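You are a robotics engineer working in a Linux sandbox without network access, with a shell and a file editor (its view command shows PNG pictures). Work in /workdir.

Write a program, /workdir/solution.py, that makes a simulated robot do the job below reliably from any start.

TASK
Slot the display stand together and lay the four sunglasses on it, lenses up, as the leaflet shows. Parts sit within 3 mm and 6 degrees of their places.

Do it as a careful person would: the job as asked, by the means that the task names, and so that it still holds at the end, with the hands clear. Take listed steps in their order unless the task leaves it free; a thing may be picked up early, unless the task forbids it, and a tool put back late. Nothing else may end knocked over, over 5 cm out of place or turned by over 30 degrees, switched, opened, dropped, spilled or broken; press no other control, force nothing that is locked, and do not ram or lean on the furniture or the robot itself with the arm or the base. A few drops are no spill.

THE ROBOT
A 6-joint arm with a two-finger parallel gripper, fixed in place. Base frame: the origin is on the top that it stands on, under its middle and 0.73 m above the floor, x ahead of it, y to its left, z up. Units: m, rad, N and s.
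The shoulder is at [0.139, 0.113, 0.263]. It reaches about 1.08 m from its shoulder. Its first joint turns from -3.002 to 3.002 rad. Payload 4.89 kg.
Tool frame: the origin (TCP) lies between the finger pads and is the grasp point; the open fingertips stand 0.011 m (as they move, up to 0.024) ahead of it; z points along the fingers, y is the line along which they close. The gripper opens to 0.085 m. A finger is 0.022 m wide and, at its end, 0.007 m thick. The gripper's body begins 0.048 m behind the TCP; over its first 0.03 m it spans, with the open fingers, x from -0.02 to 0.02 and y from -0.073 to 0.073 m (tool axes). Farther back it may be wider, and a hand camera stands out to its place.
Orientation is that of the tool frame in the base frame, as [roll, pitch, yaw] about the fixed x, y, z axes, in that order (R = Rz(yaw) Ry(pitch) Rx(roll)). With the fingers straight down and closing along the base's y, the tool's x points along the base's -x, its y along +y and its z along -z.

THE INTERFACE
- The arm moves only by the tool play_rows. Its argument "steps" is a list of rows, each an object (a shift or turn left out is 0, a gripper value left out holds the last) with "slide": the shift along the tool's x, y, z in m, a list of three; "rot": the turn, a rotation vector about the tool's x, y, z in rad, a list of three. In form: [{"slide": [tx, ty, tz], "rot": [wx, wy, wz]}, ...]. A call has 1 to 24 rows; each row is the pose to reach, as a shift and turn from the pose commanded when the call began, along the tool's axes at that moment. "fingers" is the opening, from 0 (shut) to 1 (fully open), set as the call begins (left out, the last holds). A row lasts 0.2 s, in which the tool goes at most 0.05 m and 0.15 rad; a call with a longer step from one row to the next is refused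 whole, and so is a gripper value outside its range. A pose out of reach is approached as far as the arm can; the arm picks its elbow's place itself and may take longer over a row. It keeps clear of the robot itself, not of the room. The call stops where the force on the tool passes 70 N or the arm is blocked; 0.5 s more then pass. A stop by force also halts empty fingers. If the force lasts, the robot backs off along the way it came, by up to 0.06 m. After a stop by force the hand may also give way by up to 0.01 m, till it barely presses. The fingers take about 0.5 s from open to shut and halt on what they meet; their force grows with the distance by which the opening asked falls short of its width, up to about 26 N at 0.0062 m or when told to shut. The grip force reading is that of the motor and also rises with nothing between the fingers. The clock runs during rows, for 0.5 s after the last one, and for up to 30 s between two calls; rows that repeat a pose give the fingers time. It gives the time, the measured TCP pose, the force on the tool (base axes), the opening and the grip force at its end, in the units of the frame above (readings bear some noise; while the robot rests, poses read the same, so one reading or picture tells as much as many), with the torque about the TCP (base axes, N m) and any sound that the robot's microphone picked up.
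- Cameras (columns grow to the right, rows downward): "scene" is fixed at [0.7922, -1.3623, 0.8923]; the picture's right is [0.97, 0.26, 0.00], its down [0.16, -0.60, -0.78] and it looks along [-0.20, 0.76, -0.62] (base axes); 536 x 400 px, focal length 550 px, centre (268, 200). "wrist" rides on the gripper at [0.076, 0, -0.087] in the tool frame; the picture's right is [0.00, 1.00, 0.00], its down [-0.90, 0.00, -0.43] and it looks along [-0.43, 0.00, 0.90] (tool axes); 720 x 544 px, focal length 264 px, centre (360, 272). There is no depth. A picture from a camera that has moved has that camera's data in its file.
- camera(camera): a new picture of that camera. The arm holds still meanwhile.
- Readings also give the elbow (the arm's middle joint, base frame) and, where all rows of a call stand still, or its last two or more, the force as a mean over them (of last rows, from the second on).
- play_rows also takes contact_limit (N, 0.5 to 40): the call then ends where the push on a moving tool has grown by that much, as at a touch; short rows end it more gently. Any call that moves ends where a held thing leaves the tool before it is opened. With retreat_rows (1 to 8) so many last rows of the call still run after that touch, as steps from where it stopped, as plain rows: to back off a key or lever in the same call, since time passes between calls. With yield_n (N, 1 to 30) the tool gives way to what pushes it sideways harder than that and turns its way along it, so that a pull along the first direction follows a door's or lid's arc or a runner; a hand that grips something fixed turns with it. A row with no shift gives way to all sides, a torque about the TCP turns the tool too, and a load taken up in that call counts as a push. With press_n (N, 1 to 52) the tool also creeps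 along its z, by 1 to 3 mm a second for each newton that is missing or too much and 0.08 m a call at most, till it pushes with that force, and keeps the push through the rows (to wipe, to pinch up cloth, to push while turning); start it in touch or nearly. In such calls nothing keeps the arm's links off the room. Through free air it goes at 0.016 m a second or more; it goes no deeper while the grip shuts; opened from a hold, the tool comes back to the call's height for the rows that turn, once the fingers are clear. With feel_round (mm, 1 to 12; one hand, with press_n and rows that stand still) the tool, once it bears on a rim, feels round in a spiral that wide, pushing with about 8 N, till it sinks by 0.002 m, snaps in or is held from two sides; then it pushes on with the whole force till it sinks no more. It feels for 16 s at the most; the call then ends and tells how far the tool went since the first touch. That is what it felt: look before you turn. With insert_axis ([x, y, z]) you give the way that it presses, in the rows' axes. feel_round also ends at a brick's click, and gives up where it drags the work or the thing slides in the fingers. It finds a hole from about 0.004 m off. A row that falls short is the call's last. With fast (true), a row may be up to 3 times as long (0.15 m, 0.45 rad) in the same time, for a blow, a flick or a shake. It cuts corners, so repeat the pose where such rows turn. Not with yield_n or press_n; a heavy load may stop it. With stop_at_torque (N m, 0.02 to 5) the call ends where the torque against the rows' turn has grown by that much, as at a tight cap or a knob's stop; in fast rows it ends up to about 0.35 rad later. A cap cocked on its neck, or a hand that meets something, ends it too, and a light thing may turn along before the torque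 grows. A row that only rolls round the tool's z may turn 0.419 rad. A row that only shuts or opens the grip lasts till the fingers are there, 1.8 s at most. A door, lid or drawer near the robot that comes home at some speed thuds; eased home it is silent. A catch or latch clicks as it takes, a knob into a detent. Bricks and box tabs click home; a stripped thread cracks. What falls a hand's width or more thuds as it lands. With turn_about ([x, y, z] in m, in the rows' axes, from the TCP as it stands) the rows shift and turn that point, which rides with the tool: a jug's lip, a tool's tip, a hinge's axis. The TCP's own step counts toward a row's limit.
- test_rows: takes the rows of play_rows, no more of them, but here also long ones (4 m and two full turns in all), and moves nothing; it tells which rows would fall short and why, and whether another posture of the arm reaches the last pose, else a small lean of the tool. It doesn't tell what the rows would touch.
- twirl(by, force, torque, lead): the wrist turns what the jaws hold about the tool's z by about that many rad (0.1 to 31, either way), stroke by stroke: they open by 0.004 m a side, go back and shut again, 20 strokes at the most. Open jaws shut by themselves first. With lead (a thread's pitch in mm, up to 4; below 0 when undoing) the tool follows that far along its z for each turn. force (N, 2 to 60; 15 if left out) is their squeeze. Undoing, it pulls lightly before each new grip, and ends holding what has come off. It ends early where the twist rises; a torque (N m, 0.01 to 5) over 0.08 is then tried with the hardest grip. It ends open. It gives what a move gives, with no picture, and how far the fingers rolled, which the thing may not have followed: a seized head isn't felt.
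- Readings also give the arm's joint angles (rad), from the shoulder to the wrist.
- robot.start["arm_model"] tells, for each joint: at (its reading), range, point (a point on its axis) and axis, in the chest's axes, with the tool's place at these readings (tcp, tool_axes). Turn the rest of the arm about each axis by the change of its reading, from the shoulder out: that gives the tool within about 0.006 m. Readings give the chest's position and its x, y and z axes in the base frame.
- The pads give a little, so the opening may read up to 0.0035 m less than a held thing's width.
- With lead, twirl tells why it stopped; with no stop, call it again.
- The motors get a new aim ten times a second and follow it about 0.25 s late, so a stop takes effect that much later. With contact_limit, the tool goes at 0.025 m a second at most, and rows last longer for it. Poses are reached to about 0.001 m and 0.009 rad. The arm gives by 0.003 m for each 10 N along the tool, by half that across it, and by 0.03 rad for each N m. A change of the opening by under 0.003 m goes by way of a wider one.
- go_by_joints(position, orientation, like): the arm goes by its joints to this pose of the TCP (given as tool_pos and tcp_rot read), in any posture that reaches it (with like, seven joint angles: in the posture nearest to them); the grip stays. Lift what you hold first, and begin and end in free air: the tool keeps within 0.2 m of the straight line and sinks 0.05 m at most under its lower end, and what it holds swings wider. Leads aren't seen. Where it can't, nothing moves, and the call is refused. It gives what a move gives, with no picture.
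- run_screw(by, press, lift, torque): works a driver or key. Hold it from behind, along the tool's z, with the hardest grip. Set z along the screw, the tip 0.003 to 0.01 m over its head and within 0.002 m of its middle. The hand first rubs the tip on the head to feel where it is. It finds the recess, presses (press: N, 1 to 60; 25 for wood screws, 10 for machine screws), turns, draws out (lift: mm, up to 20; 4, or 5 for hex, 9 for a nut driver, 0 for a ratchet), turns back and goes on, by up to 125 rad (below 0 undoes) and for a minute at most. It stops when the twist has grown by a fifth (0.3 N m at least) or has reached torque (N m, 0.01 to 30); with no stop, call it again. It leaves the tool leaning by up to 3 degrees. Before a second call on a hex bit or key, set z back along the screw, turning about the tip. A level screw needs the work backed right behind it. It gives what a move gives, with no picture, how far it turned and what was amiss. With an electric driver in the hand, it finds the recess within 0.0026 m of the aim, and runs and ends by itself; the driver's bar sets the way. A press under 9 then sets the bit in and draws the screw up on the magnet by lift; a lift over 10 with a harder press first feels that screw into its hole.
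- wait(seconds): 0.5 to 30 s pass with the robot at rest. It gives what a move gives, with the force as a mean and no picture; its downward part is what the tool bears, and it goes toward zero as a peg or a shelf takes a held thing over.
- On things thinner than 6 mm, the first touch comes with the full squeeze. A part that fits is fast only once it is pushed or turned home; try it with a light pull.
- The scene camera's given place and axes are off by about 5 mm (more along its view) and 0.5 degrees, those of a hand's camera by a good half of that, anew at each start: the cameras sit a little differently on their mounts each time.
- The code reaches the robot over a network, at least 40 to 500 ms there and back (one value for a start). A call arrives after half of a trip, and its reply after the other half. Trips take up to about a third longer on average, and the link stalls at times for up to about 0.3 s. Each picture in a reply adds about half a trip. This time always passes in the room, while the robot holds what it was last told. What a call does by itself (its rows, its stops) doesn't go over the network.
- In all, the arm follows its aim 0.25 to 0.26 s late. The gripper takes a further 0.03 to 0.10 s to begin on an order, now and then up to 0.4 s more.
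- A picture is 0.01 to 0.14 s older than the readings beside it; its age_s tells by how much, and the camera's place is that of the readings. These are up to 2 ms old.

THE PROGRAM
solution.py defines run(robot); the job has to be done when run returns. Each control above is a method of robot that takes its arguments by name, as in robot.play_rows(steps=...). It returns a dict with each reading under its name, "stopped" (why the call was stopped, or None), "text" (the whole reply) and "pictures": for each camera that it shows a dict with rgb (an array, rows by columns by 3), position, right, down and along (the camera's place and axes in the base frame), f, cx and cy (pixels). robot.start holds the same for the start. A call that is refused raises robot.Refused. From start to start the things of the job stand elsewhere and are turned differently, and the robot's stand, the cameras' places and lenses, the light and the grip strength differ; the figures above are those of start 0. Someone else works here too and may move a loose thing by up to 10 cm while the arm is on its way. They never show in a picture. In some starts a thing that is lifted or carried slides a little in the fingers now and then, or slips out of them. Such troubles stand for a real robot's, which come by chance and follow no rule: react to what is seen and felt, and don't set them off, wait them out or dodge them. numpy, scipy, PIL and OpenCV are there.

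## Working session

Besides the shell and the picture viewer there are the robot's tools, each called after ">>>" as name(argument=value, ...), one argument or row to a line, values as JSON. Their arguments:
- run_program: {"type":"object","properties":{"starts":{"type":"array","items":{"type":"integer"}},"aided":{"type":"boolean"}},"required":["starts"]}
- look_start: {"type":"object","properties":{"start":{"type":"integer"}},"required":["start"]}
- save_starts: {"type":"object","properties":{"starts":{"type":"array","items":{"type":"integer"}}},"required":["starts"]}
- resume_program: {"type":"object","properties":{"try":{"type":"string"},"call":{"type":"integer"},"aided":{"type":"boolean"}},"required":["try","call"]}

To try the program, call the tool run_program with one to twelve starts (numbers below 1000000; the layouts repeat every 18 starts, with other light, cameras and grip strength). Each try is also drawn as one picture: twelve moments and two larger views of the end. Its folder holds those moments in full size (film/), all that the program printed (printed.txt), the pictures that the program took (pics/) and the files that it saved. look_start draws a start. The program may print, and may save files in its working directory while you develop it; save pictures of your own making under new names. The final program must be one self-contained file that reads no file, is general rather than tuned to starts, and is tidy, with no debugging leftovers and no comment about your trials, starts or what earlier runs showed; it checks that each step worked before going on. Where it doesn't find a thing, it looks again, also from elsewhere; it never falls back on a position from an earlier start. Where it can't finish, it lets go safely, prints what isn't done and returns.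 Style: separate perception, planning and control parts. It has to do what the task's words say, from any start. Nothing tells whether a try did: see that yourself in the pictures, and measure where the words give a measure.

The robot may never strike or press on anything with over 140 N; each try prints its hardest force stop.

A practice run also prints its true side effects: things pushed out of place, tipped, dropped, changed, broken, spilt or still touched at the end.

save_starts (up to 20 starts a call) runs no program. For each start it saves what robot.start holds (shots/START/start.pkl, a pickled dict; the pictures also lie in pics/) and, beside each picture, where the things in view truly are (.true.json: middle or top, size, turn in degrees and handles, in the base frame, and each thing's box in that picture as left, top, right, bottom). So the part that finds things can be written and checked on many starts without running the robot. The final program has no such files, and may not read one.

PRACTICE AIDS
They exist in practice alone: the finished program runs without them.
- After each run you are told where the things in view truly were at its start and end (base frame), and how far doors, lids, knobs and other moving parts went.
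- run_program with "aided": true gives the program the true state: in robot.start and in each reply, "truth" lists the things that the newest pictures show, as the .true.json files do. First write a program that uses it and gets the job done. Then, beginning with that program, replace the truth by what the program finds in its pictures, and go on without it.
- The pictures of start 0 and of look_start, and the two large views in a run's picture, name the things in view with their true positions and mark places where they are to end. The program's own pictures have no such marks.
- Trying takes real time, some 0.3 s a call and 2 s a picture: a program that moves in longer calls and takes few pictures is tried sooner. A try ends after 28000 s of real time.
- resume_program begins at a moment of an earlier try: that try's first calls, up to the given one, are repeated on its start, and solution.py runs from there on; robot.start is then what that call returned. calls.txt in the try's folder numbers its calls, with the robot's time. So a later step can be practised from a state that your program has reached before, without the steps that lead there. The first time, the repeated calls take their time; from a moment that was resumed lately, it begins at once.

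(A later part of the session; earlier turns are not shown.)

```bash
cd /workdir/tmp; cat src/a_geometry.py src/b_perception.py
```

```text
"""Slots the display stand together and lays the four sunglasses on it.

Lengths are millimetres, angles radians, and a pose is a 4x4 matrix. The stand's own frame has its origin on the
table under the middle of the base, x towards the lowest step, y across the steps and z up.
"""
import copy
import functools
import itertools

import cv2
import numpy as np
from scipy.interpolate import CubicSpline
from scipy.spatial.transform import Rotation

inv = np.linalg.inv


# ======================================================================================================================
# Geometry
# ======================================================================================================================

def frame(x=0.0, y=0.0, z=0.0, roll=0.0, pitch=0.0, yaw=0.0):
    pose = np.eye(4)
    pose[:3, :3] = Rotation.from_euler('xyz', [roll, pitch, yaw]).as_matrix()
    pose[:3, 3] = x, y, z
    return pose


def motion(twist):
    """The pose given by a shift and a rotation vector, or one for each row of them."""
    twist = np.asarray(twist, float)
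    pose = np.tile(np.eye(4), (*twist.shape[:-1], 1, 1))
    pose[..., :3, :3] = Rotation.from_rotvec(twist[..., 3:]).as_matrix()
    pose[..., :3, 3] = twist[..., :3]
    return pose


def twist_of(pose):
    return np.r_[pose[:3, 3], Rotation.from_matrix(pose[:3, :3]).as_rotvec()]


def carry(pose, points):
    return points @ pose[:3, :3].T + pose[:3, 3]


def heading(pose):
    return np.arctan2(pose[1, 0], pose[0, 0])


def raised(pose, height):
    return frame(z=height) @ pose


def wrapped(angle, about=0.0):
    return (angle - about + np.pi) % (2 * np.pi) - np.pi + about


def distance(a, b):
    return np.linalg.norm(a[:3, 3] - b[:3, 3])


def box(x, y, z):
    """A box as its lowest and highest corner. A single number stands for a span of that size about zero."""
    return np.array([sorted(s) if np.ndim(s) else (-s / 2, s / 2) for s in (x, y, z)], float).T


def span(middle, size):
    return middle - size / 2, middle + size / 2


def pairs(x, y):
    """The four points that are mirror images of one another."""
    return list(itertools.product((x, -x), (y, -y)))


def corners(block):
    return np.array(list(itertools.product(*block.T)))


def ticks(low, high, spacing, margin):
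    margin = min(margin, 0.4 * (high - low))
    return np.linspace(low + margin, high - margin, max(2, int((high - low - 2 * margin) / spacing) + 1))


class Solid:
    """Disjoint blocks with disjoint pockets cut into them."""

    def __init__(self, blocks, pockets=()):
        self.blocks = np.array(blocks)
        self.boxes = np.array([*blocks, *pockets])
        self.signs = np.r_[np.ones(len(blocks)), -np.ones(len(pockets))]
        self.bounds = np.array([self.blocks[:, 0].min(0), self.blocks[:, 1].max(0)])

    def contains(self, points):
        points = points[:, None]
        return ((points > self.boxes[:, 0]) & (points < self.boxes[:, 1])).all(2) @ self.signs > 0

    def thickness_between(self, eye, points):
        """How much material lies on the straight way from the eye to each point."""
        rays = points - eye
        bounds = (self.boxes - eye)[None] / np.where(abs(rays) < 1e-9, 1e-9, rays)[:, None, None]
        enter, leave = bounds.min(2).max(2).clip(0, 1), bounds.max(2).min(2).clip(0, 1)
        return (leave - enter).clip(0) @ self.signs * np.linalg.norm(rays, axis=1)

    def gaps(self, points):
        """The distance of each point from the blocks, negative inside."""
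        points = points[..., None, :]
        outside = np.maximum(self.blocks[:, 0] - points, points - self.blocks[:, 1])
        return (np.linalg.norm(outside.clip(0), axis=-1) + outside.max(-1).clip(None, 0)).min(-1)

    def gap_to(self, points):
        return self.gaps(points).min()

    def edge_points(self, spacing=3.0):
        """Points on the edges as rows of (place, direction, normal of one face, normal of the other)."""
        rows, unit = [], np.eye(3)
        quadrants = list(itertools.product((-1, 1), repeat=2))
        for block, axis, (i, j) in itertools.product(self.boxes, range(3), itertools.product((0, 1), repeat=2)):
            a, b = (axis + 1) % 3, (axis + 2) % 3
            places = (ticks(*block[:, axis], spacing, 1.5)[:, None] * unit[axis]
                      + block[i, a] * unit[a] + block[j, b] * unit[b])
            filled = np.array([self.contains(places + 0.01 * (s * unit[a] + t * unit[b])) for s, t in quadrants]).T
            for place, around in zip(places, filled):
                if around.sum() == 1:
                    s, t = quadrants[around.argmax()]
                    rows.append((place, unit[axis], -s * unit[a], -t * unit[b]))
        return np.array(rows)

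    def face_points(self, spacing=8.0, margin=2.5):
        """Points on the faces as rows of (place, normal)."""
        rows = []
        for block, axis, side in itertools.product(self.blocks, range(3), (0, 1)):
            normal = np.eye(3)[axis] * (2 * side - 1)
            axes = [[block[side, k]] if k == axis else ticks(*block[:, k], spacing, margin) for k in range(3)]
            places = np.array(list(itertools.product(*axes)))
            bare = self.contains(places - 0.01 * normal) & ~self.contains(places + 0.01 * normal)
            rows += [(place, normal) for place in places[bare]]
        return np.array(rows)

    def surface(self):
        return np.vstack([self.edge_points(5.0)[:, 0], self.face_points()[:, 0]])


class Hull(Solid):
    """A solid that encloses a thing roughly, and so does not hide what lies within it."""

    def thickness_between(self, eye, points):
        return super().thickness_between(eye, points) * (self.gaps(points) > 3)


class Relief:
    """The greatest height of some points within a margin round each spot of the table."""

    CELL, CORNER, SIZE = 5, (-300, -1200), 300

    def __init__(self, points, margin, least=0):
        heights = np.full((self.SIZE, self.SIZE), least, np.float32)
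        np.maximum.at(heights, self._cells(points), points[:, 2])
        self.heights = cv2.dilate(heights, np.ones((2 * margin // self.CELL + 1,) * 2, np.uint8))

    def _cells(self, points):
        cells = ((points[..., :2] - self.CORNER) / self.CELL).astype(int).clip(0, self.SIZE - 1)
        return cells[..., 0], cells[..., 1]

    def clearances(self, points):
        return points[..., 2] - self.heights[self._cells(points)]

    def carries(self, points, slack):
        """For each of many sets of points, whether those that touch the relief lie all round their middle."""
        angles = np.arange(8) * np.pi / 4
        reach = (points - points.mean(1, keepdims=True))[..., :2] @ np.float32([np.cos(angles), np.sin(angles)])
        touching = self.clearances(points) < slack
        return ((reach > -slack) & touching[..., None]).any(1).all(1) & (points[..., 2].min(1) > -slack)


class Shape:
    """What a thing looks like: its bodies as (solid, place) pairs, its edges, and patches of known colour."""

    def __init__(self, bodies, edges, patches):
        self.bodies, self.edges, self.patches = bodies, edges, patches

    @classmethod
    def plain(cls, solid, colour):
        return cls([(solid, np.eye(4))], solid.edge_points(), {colour: solid.face_points()})

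    @classmethod
    def join(cls, shapes):
        colours = {colour for shape in shapes for colour in shape.patches}
        return cls([body for shape in shapes for body in shape.bodies], np.vstack([shape.edges for shape in shapes]),
                   {c: np.vstack([shape.patches[c] for shape in shapes if c in shape.patches]) for c in colours})

    def bodies_at(self, pose):
        return [(solid, pose @ place) for solid, place in self.bodies]

    def at(self, pose):
        def moved(rows):
            rows = rows @ pose[:3, :3].T
            rows[:, 0] += pose[:3, 3]
            return rows

        return Shape(self.bodies_at(pose), moved(self.edges),
                     {colour: moved(rows) for colour, rows in self.patches.items()})


# ======================================================================================================================
# The kit
# ======================================================================================================================

STEPS = range(4)
STEP_DEPTH, STEP_RISE, LOWEST_STEP = 63.0, 22.0, 38.0
BASE_TOP, POCKET_FLOOR = 18.0, 4.0
CHEEK_X, CHEEK_Y, POST_X, POST_Y = 10.0, 50.0, -133.1, 72.0
NOTCH_X, TAB_X = 120.5, 91.4
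GLASSES_AT_REST = frame(z=13, pitch=-0.075)


def step_top(step):
    return LOWEST_STEP + STEP_RISE * step


def base_shape():
    depth = POCKET_FLOOR, BASE_TOP
    grooves = [box(span(CHEEK_X, 257.5), span(side * CHEEK_Y, 6.8), depth) for side in (-1, 1)]
    holes = [box(span(POST_X, 14.8), span(side * POST_Y, 14.8), depth) for side in (-1, 1)]
    return Shape.plain(Solid([box(296, 180, (0, BASE_TOP))], grooves + holes), 'walnut')


def cheek_shape():
    blocks, notches = [], []
    for step in STEPS:
        back, top = STEP_DEPTH * step, step_top(step) - 57
        blocks.append(box((127.9 - back, -128 if step == 3 else 127.9 - back - STEP_DEPTH), 6, (-53, top)))
        blocks.append(box(span(TAB_X - back, 16), 6, (top, top + 5.5)))
        notches.append(box(span(NOTCH_X - back, 6.8), 6, (top - 7, top)))
    return Shape.plain(Solid(blocks, notches), 'birch')


def sign_shape():
    """The sign, as long as its rounded corners make it look from above."""
    solid = Solid([box(188.4, 4, 100)], [box(span(side * POST_Y, 14.8), 4, (-50, -41)) for side in (-1, 1)])
    faces = solid.face_points()
    beside_mirror = (abs(faces[:, 0, 0]) > 66) | (faces[:, 0, 2] > 46)
    return Shape([(solid, np.eye(4))], solid.edge_points(), {'teal': faces[beside_mirror]})


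def glasses_shape(colour):
    """Folded sunglasses at rest on the plane z = 0, lenses up: x along the frame, y from the brow to the nose."""
    lens = np.array([(11, -5), (11.5, 3.2), (15.4, 11.3), (24.8, 15.3), (38.6, 15.6), (51.8, 11.9), (56.8, 0.9),
                     (56.5, -7.5), (52.3, -11.2), (42, -12.6), (28, -12.5), (15.6, -11.3)])
    rim = np.array([(7, -6.1), (8.9, 3.9), (13.7, 13.2), (24.4, 17.5), (38.9, 17.8), (53.2, 13.7), (59.4, 1.5),
                    (60.5, -8.9), (54.2, -16.3), (42.3, -18.3), (27.7, -18.3), (13.4, -16.2)])
    temples = np.array([[(-66, -10.5, 1), (0, -9, 1), (24, -6, 1), (38, 0, 1.5), (56, 16, 2.5)],
                        [(66, -10.5, 13), (0, -8.5, 6.5), (-24, -6, 4), (-38, 0, 2.5), (-56, 16, 1.5)]])

    def both_sides(outline, at):
        x, y = CubicSpline(np.arange(13), np.vstack([outline, outline[:1]]), bc_type='periodic')(at).T
        return carry(GLASSES_AT_REST, np.vstack([np.c_[side * x, y, 7.9 - 2.5 * (x / 50) ** 2] for side in (-1, 1)]))

    def rows(places, *directions):
        return np.stack(np.broadcast_arrays(places, *directions), 1)

    around, brow, up = np.arange(0, 12, 0.25), np.arange(8.25, 11, 0.25), GLASSES_AT_REST[:3, 2]
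    places, ahead = (np.vstack([both_sides(lens, around + d), both_sides(rim, brow + d)]) for d in (0, 0.01))
    tangents = (ahead - places) / np.linalg.norm(ahead - places, axis=1, keepdims=True)
    band = both_sides((lens + rim) / 2, np.r_[around[::3], brow])
    glass = both_sides(0.7 * lens + 0.3 * lens.mean(0), around[::4])
    folded = np.vstack([np.linspace(a, b, 8) for temple in temples for a, b in itertools.pairwise(temple)])
    beside_temples = np.linalg.norm((glass[:, None] - folded)[..., :2], axis=2).min(1) > 5
    front = Hull([box(121, (-18.3, 17.7), (2, 7)), *(box(span(x, 8), (-13, -7), (-5, 4)) for x in (-64.5, 64.5))])
    back = Hull([box(133, (-13, -5), (0, 7)), *(box(span(x, 26), (-5, 17), (0, 4)) for x in (-45, 45))])
    return Shape([(front, GLASSES_AT_REST), (back, np.eye(4))],
                 np.vstack([rows(places, tangents, up, up), rows(places - 3.2 * up, tangents, -up, -up)]),
                 {colour: np.vstack([rows(band + up, up), rows(np.vstack([band - 2 * up, folded]), -up)]),
                  'black': np.vstack([rows(glass, up), rows(glass[beside_temples], -up)])})


def rail_shape():
    notches = [box(span(side * CHEEK_Y, 6.8), 6, (-14, -7)) for side in (-1, 1)]
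    return Shape.plain(Solid([box(156, 6, 28)], notches), 'teal')


def board_shape():
    slots = [box(span(side * CHEEK_Y, 7), 17, 6) for side in (-1, 1)]
    return Shape.plain(Solid([box(156, 50, 6)], slots), 'birch')


def post_shape():
    return Shape.plain(Solid([box(13.6, 13.6, 145)], [box(4.8, 13.6, (54.5, 72.5))]), 'walnut')


HALF_TURNS = {'x': frame(roll=np.pi), 'y': frame(pitch=np.pi), 'z': frame(yaw=np.pi)}


class Kind:
    """A sort of thing.

    A part waits with its origin at rest_height, is held across a width along the y axis of the grip frame, and sinks
    by joint_depth when it is slotted in. It is the same after half a turn about each axis named in symmetry.
    """

    def __init__(self, name, shape, rest_height=0.0, grip=None, width=0.0, joint_depth=0.0, symmetry='',
                 in_holder=False):
        self.name, self.shape, self.rest_height = name, shape, rest_height
        self.grip, self.width, self.joint_depth, self.in_holder = grip, width, joint_depth, in_holder
        self.turns = [np.eye(4)] + [HALF_TURNS[axis] for axis in symmetry]
        self.points = np.vstack([carry(place, solid.surface()) for solid, place in shape.bodies])
        self.middle, self.size = self.points.mean(0), np.ptp(self.points, axis=0)


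BASE = Kind('base', base_shape())
CHEEK = Kind('cheek', cheek_shape(), 57, frame(-26, 0, 32), 6, 14, in_holder=True)
RAIL = Kind('rail', rail_shape(), 18, frame(z=20.5), 6, 14, 'z', in_holder=True)
BOARD = Kind('board', board_shape(), 15, frame(76, 0, 15.5), 50, 16, 'zxy')
POST = Kind('post', post_shape(), 74.5, frame(z=62, yaw=-np.pi / 2), 14, 14, 'z', in_holder=True)
SIGN = Kind('sign', sign_shape(), 54, frame(z=42), 4, 27, 'z', in_holder=True)
GLASSES = [Kind(f'{colour} sunglasses', glasses_shape(colour), 0, frame(33, -0.3, 20.5), 35, 10)
           for colour in ('white', 'green', 'purple', 'yellow')]


def holder(*blocks):
    return Kind('holder', Shape.plain(Solid(blocks), 'beech'))


# The things in which the parts come, each with the places of its parts.
HOLDERS = {
    holder(box(340, 60, (0, 12))): {RAIL: pairs(86, 18)},
    holder(*(box(340, span(y, 28), (0, 12)) for y in (-40, 40)),
           *(box(span(x, 12), 52, (0, 6)) for x in (-148, 148))): {BOARD: pairs(93, 40)},
    holder(box((-150, 191), (-46, 52), (0, 16))):
        {CHEEK: [(0, -33.5), (0, 2.5)], SIGN: [(18, 38.7)], POST: [(172.7, -28), (172.7, 28)]},
}
LEAFLET = Kind('leaflet', Shape.plain(Solid([box((-1, 0), 420, (0, 297))]), 'paper').at(frame(pitch=-np.pi / 6)))
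TABLE_RIM = Shape.plain(Solid([box((-80, 0), 500, (-0.1, 0))]), 'grey')
TABLE_RIM.edges = TABLE_RIM.edges[TABLE_RIM.edges[:, 0, 0] == 0]


class Seat:
    """Where a part belongs in the stand's frame, and the seats of the two parts that it is slotted onto."""

    def __init__(self, name, kind, place, supports=()):
< truncated lines 341-513 >
... 255 * (colour in PALE)
            self._colour_maps[colour, slack] = match
        return self._colour_maps[colour, slack]

    def colour_match(self, colour, index, slack=0):
        """For some pixels, how well one within the slack round each fits a named colour, from 0 to 1."""
        return self._colour_map(colour, slack)[index] / np.float32(255)

    def nearest_edges(self, pixels, normals, reach):
        """Searches along the normals; gives the offset of the best colour step and its strength.

        Steps are located in linear light, where blur spreads them evenly to both sides.
        """
        offsets = np.arange(-reach - 1, reach + 1.01, 0.25)
        profile = 0
        for aside in (-1, 0, 1):
            line = (pixels + aside * normals[:, ::-1] * (1, -1))[:, None] + normals[:, None] * offsets[:, None]
            profile = profile + cv2.remap(self.light, line.astype(np.float32), None, cv2.INTER_CUBIC).clip(0) / 3
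        slope, strength = (np.linalg.norm(p[:, 4:] - p[:, :-4], axis=2) for p in (profile, 255 * profile ** (1 / GAMMA)))
        before, at, after, offsets = slope[:, :-2], slope[:, 1:-1], slope[:, 2:], offsets[3:-3]
        peaks = np.where((at >= before) & (at > after), strength[:, 1:-1], 0)
        best = np.arange(len(pixels)), (np.sqrt(peaks) * np.exp(-0.5 * (offsets / reach) ** 2)).argmax(1)
        fraction = 0.5 * (before - after)[best] / np.minimum((before - 2 * at + after)[best], -1e-9)
        return offsets[best[1]] + 0.25 * fraction.clip(-1, 1), peaks[best]


def learn_colour_cast(view, area):
    """The commonest tint within an area of the grey table is the camera's cast."""
    (x0, y0), (x1, y1) = area
    points = np.array(list(itertools.product(np.arange(x0, x1, 5), np.arange(y0, y1, 5), [0])))
    tints = view.chroma[view.index(view.project(points[view.visible(points, [])]))].astype(np.float32)
    crowd = (np.linalg.norm(tints[::20, None] - tints, axis=2) < 0.04).sum(1)
    view.camera.cast = tints[np.linalg.norm(tints - tints[::20][crowd.argmax()], axis=1) < 0.06].mean(0)


class EdgeMatches:
    """The visible edge points of a posed shape, each paired with an edge in one picture."""

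    def __init__(self, view, shape, pose, others, reach):
        self.view = view
        bodies = shape.bodies_at(pose) + list(others)
        points, tangents = shape.edges[:, 0], shape.edges[:, 1]
        sight = points - carry(inv(pose), view.pose[:3, 3])
        shown = view.visible(carry(pose, points), bodies) & facing(sight[:, None], shape.edges[:, 2:]).any(1)
        pixels = view.project(carry(pose, points))
        along = view.project(carry(pose, points + 0.1 * tangents)) - pixels
        length = np.linalg.norm(along, axis=1)
        shown &= length > 0.015
        direction = abs(tangents[shown]).argmax(1)
        shares = np.bincount(direction)[direction] ** -0.5
        self.visible, self.all_shares = shown.sum(), shares.sum()
        points, pixels = points[shown], pixels[shown]
        normals = along[shown, ::-1] * (1, -1) / length[shown, None]
        offsets, strength = view.nearest_edges(pixels, normals, reach) if shown.any() else np.zeros((2, 0))
        found = strength > 5
        self.points, self.normals, self.shares = points[found], normals[found], shares[found]
        self.targets = (pixels + normals * offsets[:, None])[found]
        self.crispness = (strength[found] / 25).clip(0, 1)
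        self.weights = self.crispness * (length[shown][found] * 10).clip(0, 1)

    def residuals(self, pose):
        """Pixel errors, and their derivatives by a twist of the body and by one of the camera."""
        relative = inv(self.view.pose) @ pose
        seen = carry(relative, self.points)
        errors = ((self.view.pixels(seen) - self.targets) * self.normals).sum(1)
        depth = seen[:, 2:]
        pull = np.c_[self.normals, -(self.normals * seen[:, :2]).sum(1, keepdims=True) / depth]
        pull *= self.view.focal / depth
        local = pull @ relative[:3, :3]
        return errors, np.c_[local, np.cross(self.points, local)], -np.c_[pull, np.cross(seen, pull)]


class Fit:
    """A measured pose, with the shares of its edges that are found, that are crisp, and of patches that match."""

    def __init__(self, pose, support, crispness, tint, visible):
        self.pose, self.support, self.tint, self.visible = pose, support, tint, visible
        self.outline = (support + crispness) / 2
        self.score = self.outline * tint if visible >= 25 else 0.0

    def good(self, least_outline):
        return self.outline > least_outline and self.score > 0.3


def tint_share(shape, pose, views, others):
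    """The share of the visible patches that have the right colour, for the colour that does worst."""
    placed, shares = shape.at(pose), []
    for colour, rows in placed.patches.items():
        matches = []
        for view in views:
            sight = view.pose[:3, 3] - rows[:, 0]
            points = rows[(sight * rows[:, 1]).sum(1) > 0.25 * np.linalg.norm(sight, axis=1), 0]
            points = points[view.visible(points, placed.bodies + list(others))]
            matches += list(view.colour_match(colour, view.index(view.project(points))))
        shares.append((sum(matches) + 0.5) / (len(matches) + 1))
    return min(shares)


def refine(shape, guess, views, freedom, others=(), reaches=(3, 2, 1.5), calibrate=False):
    """Fits a shape to the edges in the views.

    The freedom tells how far the pose may be expected to lie from the guess along and about each of its axes.
    With calibrate, the way the camera sits on its mount is fitted too.
    """
    pose, camera = guess, views[0].camera
    mount_freedom = np.repeat((5.0, 0.01), 3) if calibrate else np.zeros(6)
    prior = 1 / np.maximum(np.r_[freedom, mount_freedom], 1e-7) ** 2
    for reach in reaches:
        matches = [EdgeMatches(view, shape, pose, others, reach) for view in views]
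        weights = np.concatenate([match.weights for match in matches])
        for _ in range(5):
            errors, by_body, by_camera = map(np.concatenate, zip(*(match.residuals(pose) for match in matches)))
            jacobian = np.c_[by_body, by_camera]
            weighted = jacobian.T * weights / (1 + (errors / (0.3 * reach)) ** 2)
            offset = np.r_[twist_of(inv(guess) @ pose), twist_of(camera.correction) * calibrate]
            step = -np.linalg.solve(weighted @ jacobian + np.diag(prior), weighted @ errors + prior * offset)
            pose = pose @ motion(step[:6])
            camera.correction = camera.correction @ motion(step[6:] * calibrate)
    shares = np.concatenate([match.shares for match in matches]) * (abs(errors) < 1)
    shares /= max(sum(match.all_shares for match in matches), 1)
    return Fit(pose, shares.sum(), shares @ np.concatenate([match.crispness for match in matches]),
               tint_share(shape, pose, views, others), sum(match.visible for match in matches))


def refine_lengthwise(shape, guess, views, freedom, others):
    """Fits a shape of which little shows where it lies along x, as when a plate is seen edge-on."""
    fits = [refine(shape, guess @ frame(x), views, freedom, others, (4, 2, 1.5)) for x in np.arange(-18, 19, 1.5)]
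    return max(fits, key=lambda fit: fit.score - 0.04 * np.log1p(distance(fit.pose, guess) / 1.5))


def thinned(rows, count):
    return rows[np.random.default_rng(0).permutation(len(rows))[:count]].astype(np.float32)


def seen_from(view, poses, rows):
    """Rows of a point and some directions, in the camera's frame, for each of many poses."""
    relative = (inv(view.pose) @ poses).astype(np.float32)
    turned = [rows[:, k] @ relative[:, :3, :3].transpose(0, 2, 1) for k in range(rows.shape[1])]
    turned[0] += relative[:, None, :3, 3]
    return turned


def facing(points, normals):
    return (points * normals).sum(2) < 0


def colour_scores(shape, poses, views, tolerance):
    """For each pose, about what share of the patches fall on their colour."""
    scores, up = np.ones(len(poses)), poses[:, 2, :3].mean(0)
    for colour, rows in shape.patches.items():
        upward = rows[:, 1] @ up * (np.linalg.norm(up) > 0.95)
        rows = np.vstack([thinned(rows[upward > 0.5], 14), thinned(rows[abs(upward) <= 0.5], 28)])[:28]
        total, count = 0.0, 2.0
        for view in views:
            points, normals = seen_from(view, poses, rows)
            index = view.index(view.pixels(points))
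            shown = view.free_area[index] & facing(points, normals)
            slack = int(0.5 * tolerance * view.focal / max(np.median(points[:, 0, 2]), 80) + 0.5)
            total, count = total + (view.colour_match(colour, index, slack) * shown).sum(1), count + shown.sum(1)
        scores = np.minimum(scores, total / count)
    return scores


def edge_scores(shape, poses, views, tolerance):
    """For each pose, about what share of the edges fall near an edge that runs their way."""
    direction = abs(shape.edges[:, 1]).argmax(1)
    rows = np.vstack([thinned(shape.edges[direction == k], 40) for k in range(3)])
    total, count = 0.0, 20.0
    for view in views:
        points, tangents, *normals = seen_from(view, poses, rows)
        index = view.index(view.pixels(points))
        shown = view.free_area[index] & (facing(points, normals[0]) | facing(points, normals[1]))
        along = tangents[..., :2] * points[..., 2:] - points[..., :2] * tangents[..., 2:]
        direction = np.rint(np.arctan2(-along[..., 0], along[..., 1]) * DIRECTIONS / np.pi).astype(int) % DIRECTIONS
        slack = 0.7 + 0.5 * tolerance * view.focal / np.maximum(points[..., 2], 40)
        near = np.exp(-0.5 * (view.edge_distance[(direction, *index)] / (4 * slack)) ** 2)
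        total, count = total + (near * shown).sum(1), count + shown.sum(1)
    return total / count


def in_chunks(function, rows):
    """Applies a function to a few thousand rows at a time, which keeps the memory needed small."""
    return np.concatenate([function(chunk) for chunk in np.array_split(rows, len(rows) // 3000 + 1)])


def unit_twist(shape, least_lever):
    """The shifts and turns that each move a shape by about a millimetre."""
    levers = [np.linalg.norm(np.delete(shape.edges[:, 0], axis, 1), axis=1).max() for axis in range(3)]
    return 1 / np.r_[1, 1, 1, np.maximum(levers, least_lever) * 0.7]


def best_poses(shape, guess, views, extent, tolerance, count):
    """The best distinct poses on a grid about the guess, whose cells move the shape by about the tolerance."""
    cell = tolerance * unit_twist(shape, 40)
    axes = [np.linspace(-size, size, 2 * int(np.ceil(size / step)) + 1, dtype=np.float32)
            for size, step in zip(extent, cell)]
    twists = np.stack(np.meshgrid(*axes, copy=False), -1).reshape(-1, 6)
    scores = in_chunks(lambda chunk: colour_scores(shape, guess @ motion(chunk), views, tolerance), twists)
    keep = np.argsort(-scores)[:max((scores > 0.5).sum(), 2000)]
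    twists, scores = twists[keep], np.sqrt(scores[keep])
    scores *= in_chunks(lambda chunk: edge_scores(shape, guess @ motion(chunk), views, tolerance), twists)
    found = []
    while len(found) < count and scores.max() > 0:
        best = twists[scores.argmax()]
        found.append(guess @ motion(best))
        scores[(abs(twists - best) < 2.5 * cell).all(1)] = 0
    return found, cell * (np.array(extent) > 0)


def search(shape, guess, views, extent, others=(), count=2, freedom=None):
    """Fits of a shape within an extent along and about the axes of a guess, the best first."""
    extent = np.array(extent, float)
    tolerance = np.clip(extent[:3].max() / 6, 1.2, 7)
    poses, cell = best_poses(shape, guess, views, extent, tolerance, count)
    if tolerance > 2:
        poses = [closer for pose in poses for closer in best_poses(shape, pose, views, 1.2 * cell, tolerance / 3.5, 2)[0]]
    fits = [refine(shape, pose, views, extent if freedom is None else freedom, others) for pose in poses]
    return sorted(fits, key=lambda fit: -fit.score)


def poses_on_colour(shape, views, region, rng, count=60000):
    """Random poses that put some patch of a shape at a spot in a region that has its colour in all the views.

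    Every other one lies squarely on one of its faces.
    """
    def odds_of(points):
        matches, sightings = 0.0, 0.5
        for view in views:
            index = view.index(view.project(points))
            shown = view.free_area[index]
            matches, sightings = matches + view.colour_match(colour, index, 1) * shown, sightings + shown
        return (matches / sightings) ** 6 + 1e-12

    colour, patches = next(iter(shape.patches.items()))
    spots = rng.uniform(*region, (10 * count, 3))
    odds = in_chunks(odds_of, spots)
    angles = rng.uniform(-1, 1, (count, 3)) * np.pi
    angles[:, 1] = np.arcsin(angles[:, 1] / np.pi)
    angles[::2, :2] = np.round(angles[::2, :2] / (np.pi / 2)) * np.pi / 2
    poses = motion(np.c_[np.zeros((count, 3)), Rotation.from_euler('xyz', angles).as_rotvec()])
    anchors = (poses[:, :3, :3] @ rng.choice(patches[:, 0], count)[..., None])[..., 0]
    poses[:, :3, 3] = rng.choice(spots, count, p=odds / odds.sum()) - anchors
    return poses


def varied_best(poses, scores, count, alike):
    """The best poses, of which only so many may lie alike."""
    poses = poses[np.argsort(-scores)]
    cells = np.round(np.c_[poses[:, :3, 3] / 40, abs(poses[:, 2, :3]) * 1.5, abs(poses[:, 0, :3]) * 1.5])
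    cells = np.unique(cells, axis=0, return_inverse=True)[1].ravel()
    return poses[np.tril(cells[:, None] == cells).sum(1) <= alike][:count]


def search_any_way_up(shape, views, region, relief, alike, others):
    """Fits of a shape that rests anyhow on a relief in a region, the best first. Alike are bodies of the same colour.

    The best of many random poses are varied again and again, each time by less.
    """
    def first_scores(chunk):
        placed = outline @ chunk[:, :3, :3].transpose(0, 2, 1) + chunk[:, None, :3, 3]
        return colour_scores(shape, chunk, masked, tolerance) * relief.carries(placed, tolerance + 3)

    rng, masked = np.random.default_rng(0), [view.limited_to(region, alike) for view in views]
    poses = poses_on_colour(shape, masked, region, rng)
    outline = thinned(np.vstack([carry(place, solid.surface()) for solid, place in shape.bodies]), 120)
    for tolerance in 14 * 0.7 ** np.arange(8):
        scores = in_chunks(first_scores, poses)
        keep = np.argsort(-scores)[:4000]
        scores = scores[keep] * np.sqrt(edge_scores(shape, poses[keep], masked, tolerance))
        best = varied_best(poses[keep], scores, 240, 12)
        twists = 0.4 * tolerance * unit_twist(shape, 12) * rng.normal(size=(40 * len(best), 6))
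        poses = np.vstack([best, np.repeat(best, 40, 0) @ motion(twists)])
    fits = [refine(shape, pose, views, ANY_WAY, others) for pose in varied_best(best, -np.arange(len(best)), 12, 1)]
    return sorted(fits, key=lambda fit: -fit.score)
```

```bash
cd /workdir/tmp; sed -n 335,360p src/a_geometry.py; sed -n 1,160p src/b_perception.py
```

```text
class Seat:
    """Where a part belongs in the stand's frame, and the seats of the two parts that it is slotted onto."""

    def __init__(self, name, kind, place, supports=()):
        self.name, self.kind, self.place, self.supports = name, kind, place, supports


def leaflet_seats():
    """All seats, in the order of the leaflet."""
    def across(x, step, height):
        return frame(CHEEK_X + x - STEP_DEPTH * step, 0, step_top(step) + height, yaw=-np.pi / 2)

    sides = ('first', 1), ('second', -1)
    cheeks = [Seat(f'{name} cheek', CHEEK, frame(CHEEK_X, side * CHEEK_Y, 57)) for name, side in sides]
    rails = [Seat(f'rail of step {step + 1}', RAIL, across(NOTCH_X, step, 0), cheeks) for step in STEPS]
    boards = [Seat(f'board of step {step + 1}', BOARD, across(TAB_X, step, 3), cheeks) for step in STEPS]
    posts = [Seat(f'{name} post', POST, frame(POST_X, side * POST_Y, 76.5)) for name, side in sides]
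    sign = Seat('sign', SIGN, frame(POST_X, 0, 172, yaw=-np.pi / 2), posts)
    glasses = [Seat(kind.name, kind, across(TAB_X, step, 6)) for step, kind in enumerate(GLASSES)]
    return [*cheeks, *rails, *boards, *posts, sign, *glasses]


SEATS = leaflet_seats()
KINDS = list(dict.fromkeys(seat.kind for seat in SEATS))


# ======================================================================================================================
# Perception
# ======================================================================================================================

NOMINAL_MOUNT = np.array([[0, -0.9028, -0.43, 76.4], [1, 0, 0, 0], [0, -0.43, 0.9028, -87.8], [0, 0, 0, 1]])
GAMMA, DIRECTIONS = 2.2, 12
ANY_WAY = 5, 5, 5, 0.2, 0.2, 0.2

# Ranges of log(red / green), log(blue / green) and log brightness, all relative to the grey table.
COLOURS = {
    'walnut': ((0.15, 0.38), (-0.33, -0.04), (-1.1, 0.0)),
    'birch': ((-0.06, 0.2), (-0.45, -0.12), (-0.4, 1.2)),
    'teal': ((-1.1, -0.22), (-0.1, 0.12), (-1.3, 0.5)),
    'black': ((-0.25, 0.3), (-0.2, 0.3), (-3.0, -0.7)),
    'grey': ((-0.07, 0.07), (-0.09, 0.09), (-0.9, 0.7)),
    'paper': ((-0.1, 0.12), (-0.14, 0.1), (-0.8, 1.5)),
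    'white': ((-0.06, 0.06), (-0.06, 0.06), (0.25, 1.5)),
    'green': ((-1.2, -0.3), (-0.7, -0.2), (-0.6, 0.6)),
    'purple': ((0.1, 0.6), (0.3, 1.1), (-0.6, 0.7)),
    'yellow': ((-0.02, 0.36), (-2.0, -0.52), (-0.5, 1.2)),
}
# The colours that bright sunlight may bleach out of a picture.
PALE = 'birch', 'grey', 'paper', 'white', 'yellow'


def finger_reach(opening):
    """How far the fingertips stand ahead of the tool's origin."""
    return np.sqrt(57.5 ** 2 - (opening / 2 - 5.7) ** 2) - 33.0


@functools.cache
def hand_solid(opening):
    tip, half = finger_reach(opening), opening / 2
    blocks = [box(40, 2 * max(67, half + 32), (tip - 102, tip - 66)), box(78, 90, (tip - 205, tip - 102)),
              box(120, 120, (tip - 330, tip - 205)), box((39, 100), 40, (-130, -70)), box((-57, -39), 36, (-120, -77))]
    for side in (-1, 1):
        for width, inner, outer, low, high in ((22, 0, 7.5, 0, 13), (22, 0, 12.5, 13, 28), (24, 0, 13.5, 28, 37),
                                               (32, 0, 24, 37, 44), (34, 0, 32, 44, 54), (38, 0, 38, 54, 66)):
            blocks.append(box(width, (side * (half + inner), side * (half + outer)), (tip - high, tip - low)))
    return Solid(blocks)


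@functools.cache
def hand_points(opening):
    hand = hand_solid(opening)
    return np.vstack([*map(corners, hand.blocks), hand.edge_points(10.0)[::3, 0]])


class Camera:
    """What is learnt about the wrist camera on the job: how it sits on its mount, and its colour cast."""

    def __init__(self):
        self.correction = np.eye(4)
        self.cast = np.zeros(2)


class View:
    """One wrist picture, with the maps that shapes are matched against."""

    def __init__(self, picture, opening, camera):
        self.camera = camera
        self.focal = picture['f']
        self.centre = np.array([picture['cx'], picture['cy']]) - 0.5
        self.reported = np.eye(4)
        axes = np.array([picture[name] for name in ('right', 'down', 'along')]).T
        self.reported[:3, :3] = Rotation.from_matrix(axes).as_matrix()
        self.reported[:3, 3] = 1000 * np.array(picture['position'])
        self.tool = self.reported @ inv(NOMINAL_MOUNT)
        self.hand = hand_solid(opening)
        self.image = np.asarray(picture['rgb'], np.uint8)
        self.light = ((np.arange(256, dtype=np.float32) / 255) ** GAMMA)[self.image]
        logs = self._logs()
        self.chroma = (logs[..., ::2] - logs[..., 1:2]).astype(np.float16)
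        self.brightness = (logs.max(2) - np.median(logs[:len(logs) // 2].max(2))).astype(np.float16)
        self._colour_maps = {}

    def _logs(self):
        return np.log(cv2.GaussianBlur(self.image.astype(np.float32), (0, 0), 0.8) + 16)

    def edge_distance(self):
        """For each direction and pixel, how many quarter pixels away the nearest edge is that runs that way."""
        slope_x, slope_y = (cv2.Sobel(self._logs(), cv2.CV_32F, *order) / 8 for order in ((1, 0), (0, 1)))
        noise = np.median(np.hypot(slope_x, slope_y).max(2))
        threshold = 1000 * max(0.02, 3.5 * noise)
        edges = cv2.Canny((1000 * slope_x).astype(np.int16), (1000 * slope_y).astype(np.int16), 0.6 * threshold,
                          threshold, L2gradient=True)
        doubled = np.arctan2((2 * slope_x * slope_y).sum(2), (slope_x ** 2 - slope_y ** 2).sum(2))
        maps = []
        for k in range(DIRECTIONS):
            elsewhere = (edges == 0) | (abs(wrapped(doubled - 2 * np.pi * k / DIRECTIONS)) > 0.6)
            gaps = cv2.distanceTransform(elsewhere.astype(np.uint8), cv2.DIST_L2, 5)
            maps.append((4 * gaps + 0.5).clip(0, 255).astype(np.uint8))
        return np.array(maps)

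    @property
    def pose(self):
        return self.reported @ self.camera.correction

    def pixels(self, seen):
        """The pixels of points given in the camera's frame."""
        return seen[..., :2] / np.maximum(seen[..., 2:], 1.0) * self.focal + self.centre

    def project(self, points):
        return self.pixels(carry(inv(self.pose), points))

    def covered_by(self, bodies):
        """The pixels that (solid, pose) pairs cover, with a narrow border."""
        covered = np.zeros(self.image.shape[:2], np.uint8)
        for solid, pose in bodies:
            for block in solid.blocks:
                seen = carry(inv(self.pose) @ pose, corners(block))
                if seen[:, 2].min() > 5:
                    cv2.fillConvexPoly(covered, cv2.convexHull(self.pixels(seen).astype(np.int32)), 1)
        return cv2.dilate(covered, np.ones((3, 3), np.uint8)) > 0

    def free_area(self):
        """Where the picture shows neither its own border nor the hand."""
        return np.pad(~self.covered_by([(self.hand, self.tool)])[5:-5, 5:-5], 5)

    def limited_to(self, region, but):
        """The same view, showing only a region, and there not what some bodies cover."""
        view, table = copy.copy(self), Solid([np.minimum(region, (np.inf, np.inf, 20))])
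        view.free_area = self.free_area & self.covered_by([(table, np.eye(4))]) & ~self.covered_by(but)
        view.edge_distance = self.edge_distance
        return view

    def index(self, pixels):
        rows, columns = self.image.shape[:2]
        whole = (pixels + 0.5).astype(np.int32)
        return whole[..., 1].clip(0, rows - 1), whole[..., 0].clip(0, columns - 1)

    def visible(self, points, bodies):
        """Which points show in the picture, given the (solid, pose) pairs that may hide them."""
        shown = self.free_area[self.index(self.project(points))]
        for solid, pose in bodies:
            local = inv(pose)
            shown[shown] = solid.thickness_between(carry(local, self.pose[:3, 3]), carry(local, points[shown])) < 0.3
        return shown

    def _colour_map(self, colour, slack):
        if (colour, slack) not in self._colour_maps:
            if slack:
                match = cv2.dilate(self._colour_map(colour, 0), np.ones((2 * slack + 1,) * 2, np.uint8))
            else:
                features = np.dstack([self.chroma, self.brightness]) - np.float32([*self.camera.cast, 0])
                low, high = np.float32(COLOURS[colour]).T
                excess = np.maximum(low - features, features - high).clip(0) / np.float32([0.05, 0.05, 0.15])
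                match = (255 * np.exp(-0.5 * (excess ** 2).sum(2))).astype(np.uint8)
                match[(self.image[..., :2] > 245).all(2)] = 255 * (colour in PALE)
            self._colour_maps[colour, slack] = match
        return self._colour_maps[colour, slack]

    def colour_match(self, colour, index, slack=0):
        """For some pixels, how well one within the slack round each fits a named colour, from 0 to 1."""
        return self._colour_map(colour, slack)[index] / np.float32(255)
```

```bash
cd /workdir/tmp; cat src/c_bench.py
```

```text
WORK_AREA = frame(400, -370), (260, 470)
HOLDER_LEVEL = Solid([box(4000, 4000, (0, 19))]), np.eye(4)
CERTAIN, PLAUSIBLE = 0.55, 0.35


class Setback(Exception):
    """A step did not go as planned."""


class Item:
    """A thing at a pose. A part is astray when it has fallen or been laid down, and may then lie any way up."""

    def __init__(self, kind, pose, astray=False):
        self.kind, self.pose, self.astray, self.seen = kind, pose, astray, True

    @property
    def middle(self):
        return carry(self.pose, self.kind.middle)

    @property
    def lengthwise(self):
        """A level frame at its middle, with x along its length."""
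        x, y, _ = self.pose[:3, self.kind.size.argmax()]
        return frame(*self.middle, yaw=np.arctan2(y, x))

    @property
    def bodies(self):
        return self.kind.shape.bodies_at(self.pose)

    @property
    def points(self):
        return carry(self.pose, self.kind.points)


class Bench:
    """Where everything is, as last seen."""

    def __init__(self):
        self.base = None
        self.fitted = {}
        self.loose = []
        self.holders = []
        self.leaflet = None
        self.layby = None

    def items(self):
        return [item for item in (self.base, *self.fitted.values(), *self.loose, *self.holders, self.leaflet) if item]

    def points(self, but=None):
        return np.vstack([item.points for item in self.items() if item is not but])

    def missing(self, kind):
        """How many parts of a kind are neither fitted nor known to lie somewhere."""
        return sum(seat.kind is kind for seat in SEATS) - sum(item.kind is kind for item in self.items())

    def bodies(self, but=None):
        return [body for item in self.items() if item is not but for body in item.bodies]

    def remove(self, item):
        self.loose = [other for other in self.loose if other is not item]
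        self.fitted = {seat: other for seat, other in self.fitted.items() if other is not item}

    def spot_base(self, view):
        learn_colour_cast(view, ((200, -750), (550, -50)))
        fits = search(BASE.shape, frame(400, -400), [view], (220, 300, 0, 0, 0, np.pi), count=6)
        if not fits or fits[0].score < 0.15:
            raise Setback('the base is not in view')
        self.base = Item(BASE, fits[0].pose)

    def calibrate(self, turned, others):
        """Fits the base and the camera's mount together, from views with the tool turned different ways and others."""
        camera, views = turned[0].camera, turned + others
        camera.correction = np.eye(4)
        seen = [search(BASE.shape, self.base.pose, [view], (25, 25, 0, 0, 0, 0.03), count=3) for view in turned]
        if not all(seen):
            raise Setback('the base is not in view')
        equations = np.vstack([np.c_[np.eye(2), -view.tool[:2, :2]] for view in turned])
        middle_and_shift = np.linalg.lstsq(equations, np.concatenate([fits[0].pose[:2, 3] for fits in seen]), None)[0]
        results = []
        for turn in (0, np.pi):
            camera.correction = inv(NOMINAL_MOUNT) @ frame(*middle_and_shift[2:]) @ NOMINAL_MOUNT
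            fit = refine(BASE.shape, frame(*middle_and_shift[:2], yaw=heading(self.base.pose) + turn), views,
                         (10, 10, 0, 0, 0, 0.05), reaches=(10, 7, 4, 2.5, 1.5, 1.5), calibrate=True)
            results.append((fit, camera.correction))
        fit, camera.correction = max(results, key=lambda result: result[0].support)
        self.base.pose = fit.pose
        if any(refine(BASE.shape, fit.pose, [view], np.zeros(6), reaches=(1.5,)).support < 0.85 for view in turned):
            raise Setback('the views of the base disagree')

    def is_new(self, kind, pose):
        """Whether a part at a pose would be another than those of its kind that are known."""
        return not any((abs((inv(item.pose) @ pose)[:3, 3]) < 0.8 * kind.size + 10).all()
                       for item in self.items() if item.kind is kind)

    def upright_fits(self, kind, views, turn):
        """Fits of parts that wait the right way up anywhere in the work area, turned from lengthwise by up to so much."""
        middle, extent = WORK_AREA
        return search(kind.shape, raised(middle, kind.rest_height), views, (*extent, 0, 0, 0, turn),
                      [HOLDER_LEVEL] * kind.in_holder, 2 * self.missing(kind) + 4)

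    def spot_loose(self, kind, views):
        """Finds the parts of a kind as they are laid out: lengthwise, or turned any way if they stand in no holder."""
        for turn, least in [(0.45, CERTAIN)] if kind.in_holder else [(0.45, 0.65), (np.pi, CERTAIN)]:
            for fit in self.upright_fits(kind, views, turn) if self.missing(kind) else []:
                if self.missing(kind) and fit.good(least) and self.is_new(kind, fit.pose):
                    self.loose.append(Item(kind, fit.pose))

    def confirm_loose(self, views):
        """Forgets the loose parts that are plainly not where they were."""
        for item in self.loose:
            kind = item.kind
            others = self.bodies(but=item) if item.astray else [HOLDER_LEVEL] * kind.in_holder
            fit = refine(kind.shape, item.pose, views, (1, 1, 0, 0, 0, 0.01), others)
            if not fit.good(0.45):
                self.remove(item)

    def fallen_fits(self, kind, views, region, but=None):
        """Fits of a part that rests any way up within a region, away from the known things of its colour."""
        others = [item for item in self.items() if item is not but]
        alike = [body for item in others if item.kind.shape.patches.keys() & kind.shape.patches for body in item.bodies]
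        return search_any_way_up(kind.shape, views, region, Relief(self.points(but), 10), alike, self.bodies(but))

    def spot_missing(self, kind, views):
        """Looks for one more part of a kind, which may lie anywhere and any way up; tells whether it was found."""
        points = self.points()
        front = points[:, 0].max() + 18 if self.layby is None else self.layby[0, 3]
        fallen = self.fallen_fits(kind, views, box((100, front), (points[:, 1].min() - 45, 450), (0, 130)))
        upright = [fit for fit in self.upright_fits(kind, views, 0.45 if kind.in_holder else np.pi)
                   if self.is_new(kind, fit.pose)]
        fits = [fit for fit in fallen + upright if fit.good(0.5) and fit.visible > 60]
        if fits:
            fit = max(fits, key=lambda fit: fit.score - 0.1 * (fit in fallen))
            self.loose.append(Item(kind, fit.pose, astray=fit in fallen))
        return bool(fits)

    def spot_leaflet(self, views):
        """Looks for the leaflet, which stands behind the base; tells whether it was found."""
        behind = frame(*self.base.pose[:2, 3] - (250, 60))
        fits = search(LEAFLET.shape, behind, views, (100, 120, 0, 0, 0, 0.45), self.bodies(), 6)
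        if fits and fits[0].good(CERTAIN):
            self.leaflet = Item(LEAFLET, fits[0].pose)
        return self.leaflet is not None

    def infer_holders(self):
        """Each holder lies where it accounts for the most parts."""
        for kind, places in HOLDERS.items():
            parts = [item for item in self.loose if item.kind in places]

            def votes(pose):
                return sum(np.linalg.norm((inv(pose) @ part.pose)[:2, 3] - places[part.kind], axis=1).min() < 4
                           for part in parts)

            poses = [frame(*part.pose[:2, 3], yaw=heading(part.pose) + turn) @ frame(-x, -y)
                     for part in parts for x, y in places[part.kind] for turn in (0, np.pi)]
            self.holders += [Item(kind, max(poses, key=votes))] if poses else []

    def spot_layby(self, view):
        """Finds the table's front edge, and the bare stretch along it that is nearest to the stand.

        The lay-by's frame has its origin on the edge, and x pointing out over the floor.
        """
        fits = search(TABLE_RIM, frame(*view.tool[:2, 3]), [view], (200, 0, 0, 0, 0, 0.2), self.bodies(), 4)
        edges = [fit.pose for fit in fits if fit.good(CERTAIN)]
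        area = np.array(list(itertools.product(range(-230, -10, 5), range(-150, 151, 5), [0])))
        for edge, along in itertools.product(sorted(edges, key=lambda edge: -edge[0, 3]), range(-200, 300, 10)):
            points = carry(edge @ frame(y=along), area)
            shown = view.visible(points, [])
            bare = view.colour_match('grey', view.index(view.project(points[shown])))
            if shown.mean() > 0.7 and bare.mean() > 0.97:
                self.layby = edge @ frame(y=along + 20)
                return
        raise Setback('there is no room to lay a part down')

    def examine(self, item, views):
        """Measures a part that is astray; tells whether it is there. Its ends or sides may have been mixed up."""
        kind, others = item.kind, self.bodies(but=item)
        middle = frame(*kind.points.min(0) + kind.size / 2)
        turns = [np.eye(4), *HALF_TURNS.values()]
        turns += [turn @ frame(yaw=np.pi / 2) for turn in turns if kind is POST]
        found = search(kind.shape.at(inv(item.lengthwise) @ item.pose), item.lengthwise, views,
                       (12, 12, 8, 0, 0, 0.08), others, 2, ANY_WAY)
        guesses = [item.pose] + [fit.pose @ inv(item.lengthwise) @ item.pose for fit in found[:1]]
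        region = np.array([item.points.min(0) - 30, item.points.max(0) + 30]).clip((-np.inf, -np.inf, 0))
        guesses += [fit.pose for fit in self.fallen_fits(kind, views, region, item)[:1]]
        fits = [refine(kind.shape, guess @ middle @ turn @ inv(middle), views, ANY_WAY, others, (5, 3, 2, 1.5))
                for guess in guesses for turn in turns]
        fit = max(fits, key=lambda fit: fit.score)
        doubt = 0.04 if kind in GLASSES or part_gap(item, fit.pose, self.points(but=item)) < 5 else 0.2
        fit = max([fit, *resting_fits(kind, fit.pose, views, others)], key=lambda f: f.score - doubt * (f is fit))
        if fit.good(CERTAIN):
            item.pose = fit.pose
        return fit.good(CERTAIN)

    def locate(self, item, views):
        """Measures a loose part near its last place; tells whether it is there."""
        kind, turn = item.kind, 0.2
        if kind is POST:
            self.align_with_rack(item)
            turn = 0.0
        others = [body for other in self.items() if other.kind is not kind for body in other.bodies]
        others += [HOLDER_LEVEL] * kind.in_holder
        freedom = 5, 5, 0.3, 0.02, 0.002, 0.01 + turn / 5
        fits = search(kind.shape, item.pose, views, (20, 24, 0, 0, 0, turn), others, 6, freedom)
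        fits.append(refine_lengthwise(kind.shape, item.pose, views, freedom, others))
        fit = max(fits, key=lambda fit: fit.score)
        if fit.good(CERTAIN):
            item.pose = fit.pose
        return fit.good(CERTAIN)

    def still_there(self, item, view):
        fit = refine(item.kind.shape, item.pose, [view], (3, 3, 1, 0.02, 0.02, 0.03), self.bodies(but=item), (5, 3, 1.5))
        return fit.good(CERTAIN) and distance(fit.pose, item.pose) < 3

    def align_with_rack(self, post):
        """A post is too slim to show its heading well, but stands square to the sign in the same rack."""
        for sign in self.loose:
            if sign.kind is SIGN:
                post.pose = post.pose @ frame(yaw=wrapped(2 * (heading(sign.pose) - heading(post.pose))) / 2)

    def find_stand(self, views):
        """Looks for the stand within a hand's length of its last place."""
        shape = self.stand_shape()
        fits = [refine(shape, self.base.pose, views, (3, 3, 0, 0, 0, 0.02))]
        if fits[0].support < 0.75:
            fits += search(shape, self.base.pose, views, (130, 130, 0, 0, 0, 0.6), count=4)
        fit = max(fits, key=lambda fit: fit.support)
        if fit.support < CERTAIN:
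            raise Setback('the stand is not in view')
        self.shift_stand(fit.pose)

    def stand_shape(self, but=None):
        return Shape.join([item.kind.shape.at(inv(self.base.pose) @ item.pose)
                           for item in (self.base, *self.fitted.values()) if item is not but])

    def follow_stand(self, views, others=(), but=None):
        """Measures the stand, which may have slid on the table."""
        others = [body for item in (*self.loose, but) if item for body in item.bodies] + list(others)
        fit = refine(self.stand_shape(but), self.base.pose, views, (3, 3, 0, 0, 0, 0.02), others, (5, 3, 2, 1.5))
        if fit.support < CERTAIN:
            raise Setback('the stand is not where it was')
        self.shift_stand(fit.pose)

    def shift_stand(self, pose):
        shift = pose @ inv(self.base.pose)
        for item in (self.base, *self.fitted.values()):
            item.pose = shift @ item.pose

    def follow_supports(self, seat, views, others=()):
        """Measures the parts that a seat lies on, which have some play in their slots."""
        for item in [self.fitted[support] for support in seat.supports] or [self.base]:
            freedom = {BASE: (0.5, 0.5, 0, 0, 0, 0.002), CHEEK: (0.7, 0.5, 0, 0.01, 0, 0.002),
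                       POST: (0.7, 0.7, 0, 0.01, 0.01, 0.02)}[item.kind]
            fit = refine(item.kind.shape, item.pose, views, freedom, self.bodies(but=item) + list(others))
            if fit.score > PLAUSIBLE:
                item.pose = fit.pose

    def target(self, seat):
        """The pose in which a part fits the stand as it now is."""
        if not seat.supports:
            return self.base.pose @ seat.place
        x, _, z = seat.place[:3, 3]
        first, second = (carry(self.fitted[support].pose @ inv(support.place), np.array([x, support.place[1, 3], z]))
                         for support in seat.supports)
        return frame(*(first + second)[:2] / 2, z, yaw=np.arctan2(*(second - first)[1::-1]))

    def upright_target(self, seat):
        """The target, shifted to where its supports do not lean. Cheeks lean only sideways, posts either way."""
        target = self.target(seat)
        along, across = (inv(target) @ self.base.pose @ seat.place)[:2, 3]
        return target @ frame(along, across * (seat.kind is SIGN))

    def measure_held(self, kind, hold, view):
        """The pose of a held part in the tool's frame.

        An upright part is seen end-on, which does not show how far it has slid down. A flat one may also have tipped.
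        """
        shape, others = kind.shape.at(hold), self.bodies()
        fit = refine_lengthwise(shape, view.tool, [view], (1, 0.3, 0.3, 0.005, 0.002, 0.005), others)
        if not kind.in_holder:
            slid = search(shape, along_fingers(view.tool, 4), [view], (8, 0, 8, 0, 0.2, 0), others, 3,
                          (3, 0.3, 3, 0.005, 0.05, 0.005))
            fit = max([fit, *slid[:1]], key=lambda other: other.outline - 0.05 * (other is not fit))
            if fit.outline < 0.4:
                raise Setback(f'the {kind.name} is not as it was in the fingers')
        return inv(view.tool) @ fit.pose @ hold

    def measure_placed(self, seat, views):
        """Measures a part that has been let go at or above its seat; tells whether it sits in it."""
        item, home = self.fitted[seat], self.target(seat)
        kind, others, freedom = item.kind, self.bodies(but=item), (3, 3, 5, 0.03, 0.05, 0.03)
        play = (3, 3, 0, 0.03, 0.01, 0.05) if kind in GLASSES else (1.5, 1.5, 0, 0.01, 0.01 * (kind is POST), 0.02)
        seated = max((refine(kind.shape, guess, views, play, others, (4, 2, 1.5))
                      for guess in (home, level_with(home, item.pose))), key=lambda fit: fit.score)
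        fits = [refine(kind.shape, guess, views, freedom, others) for guess in (home, item.pose)]
        fits += search(kind.shape, raised(home, 6), views, (10, 6, 8, 0, 0.08, 0), others, 2, freedom)
        lifted = [fit for fit in fits if fit.score > seated.score + 0.05 and fit.pose[2, 3] > home[2, 3] - 1.5
                  and ((carry(fit.pose, kind.points) - carry(home, kind.points))[:, 2].max() > 2.5
                       or distance(fit.pose, seated.pose) > 4)]
        fit = max([seated, *lifted], key=lambda fit: fit.score)
        item.seen = fit.score > PLAUSIBLE
        if item.seen:
            item.pose = fit.pose
        error = twist_of(inv(self.base.pose @ seat.place) @ fit.pose)
        return item.seen and fit is seated and np.linalg.norm(error[:3]) < 2.2 and np.linalg.norm(error[3:]) < 0.07


def part_gap(item, pose, obstacles):
    """How close a part at a pose comes to some points."""
    return min(solid.gap_to(carry(inv(place), obstacles)) for solid, place in item.kind.shape.bodies_at(pose))


def level_with(home, pose):
    """A pose at the height of home and upright, with the place and heading of another."""
    return frame(*pose[:2, 3], home[2, 3], yaw=heading(pose))


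def squared(kind, pose, axis):
    """A part's pose, tipped about its middle till it rests on the lower of its faces across an axis."""
    up, middle = pose[2, :3], frame(*kind.middle)
    face = np.eye(3)[axis] * np.sign(up[axis])
    face = -GLASSES_AT_REST[:3, 2] if kind in GLASSES and face[2] < 0 else face
    turn = np.cross(face, up) / np.sinc(np.arccos(min(face @ up, 1)) / np.pi)
    return pose @ middle @ motion(np.r_[0, 0, 0, turn]) @ inv(middle)


def resting_fits(kind, pose, views, others):
    """Yields fits of a part that is nearly level, taking it to rest squarely on the table or on a thing near it."""
    up = abs(pose[2, :3])
    pose = squared(kind, pose, up.argmax())
    points, level = carry(pose, kind.points), frame(*pose[:3, 3])
    tops = [carry(place, solid.blocks[:, 1])[:, 2] for solid, place in others
            if solid.gap_to(carry(inv(place), points)) < 5]
    for drop in np.unique(np.concatenate([[0], *tops]).round()) - points[:, 2].min():
        if up.max() > 0.98 and abs(drop) < 5:
            fit = refine(kind.shape.at(inv(level) @ pose), raised(level, drop), views, (3, 3, 0, 0, 0, 0.05), others)
            fit.pose = fit.pose @ inv(level) @ pose
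            yield fit
```

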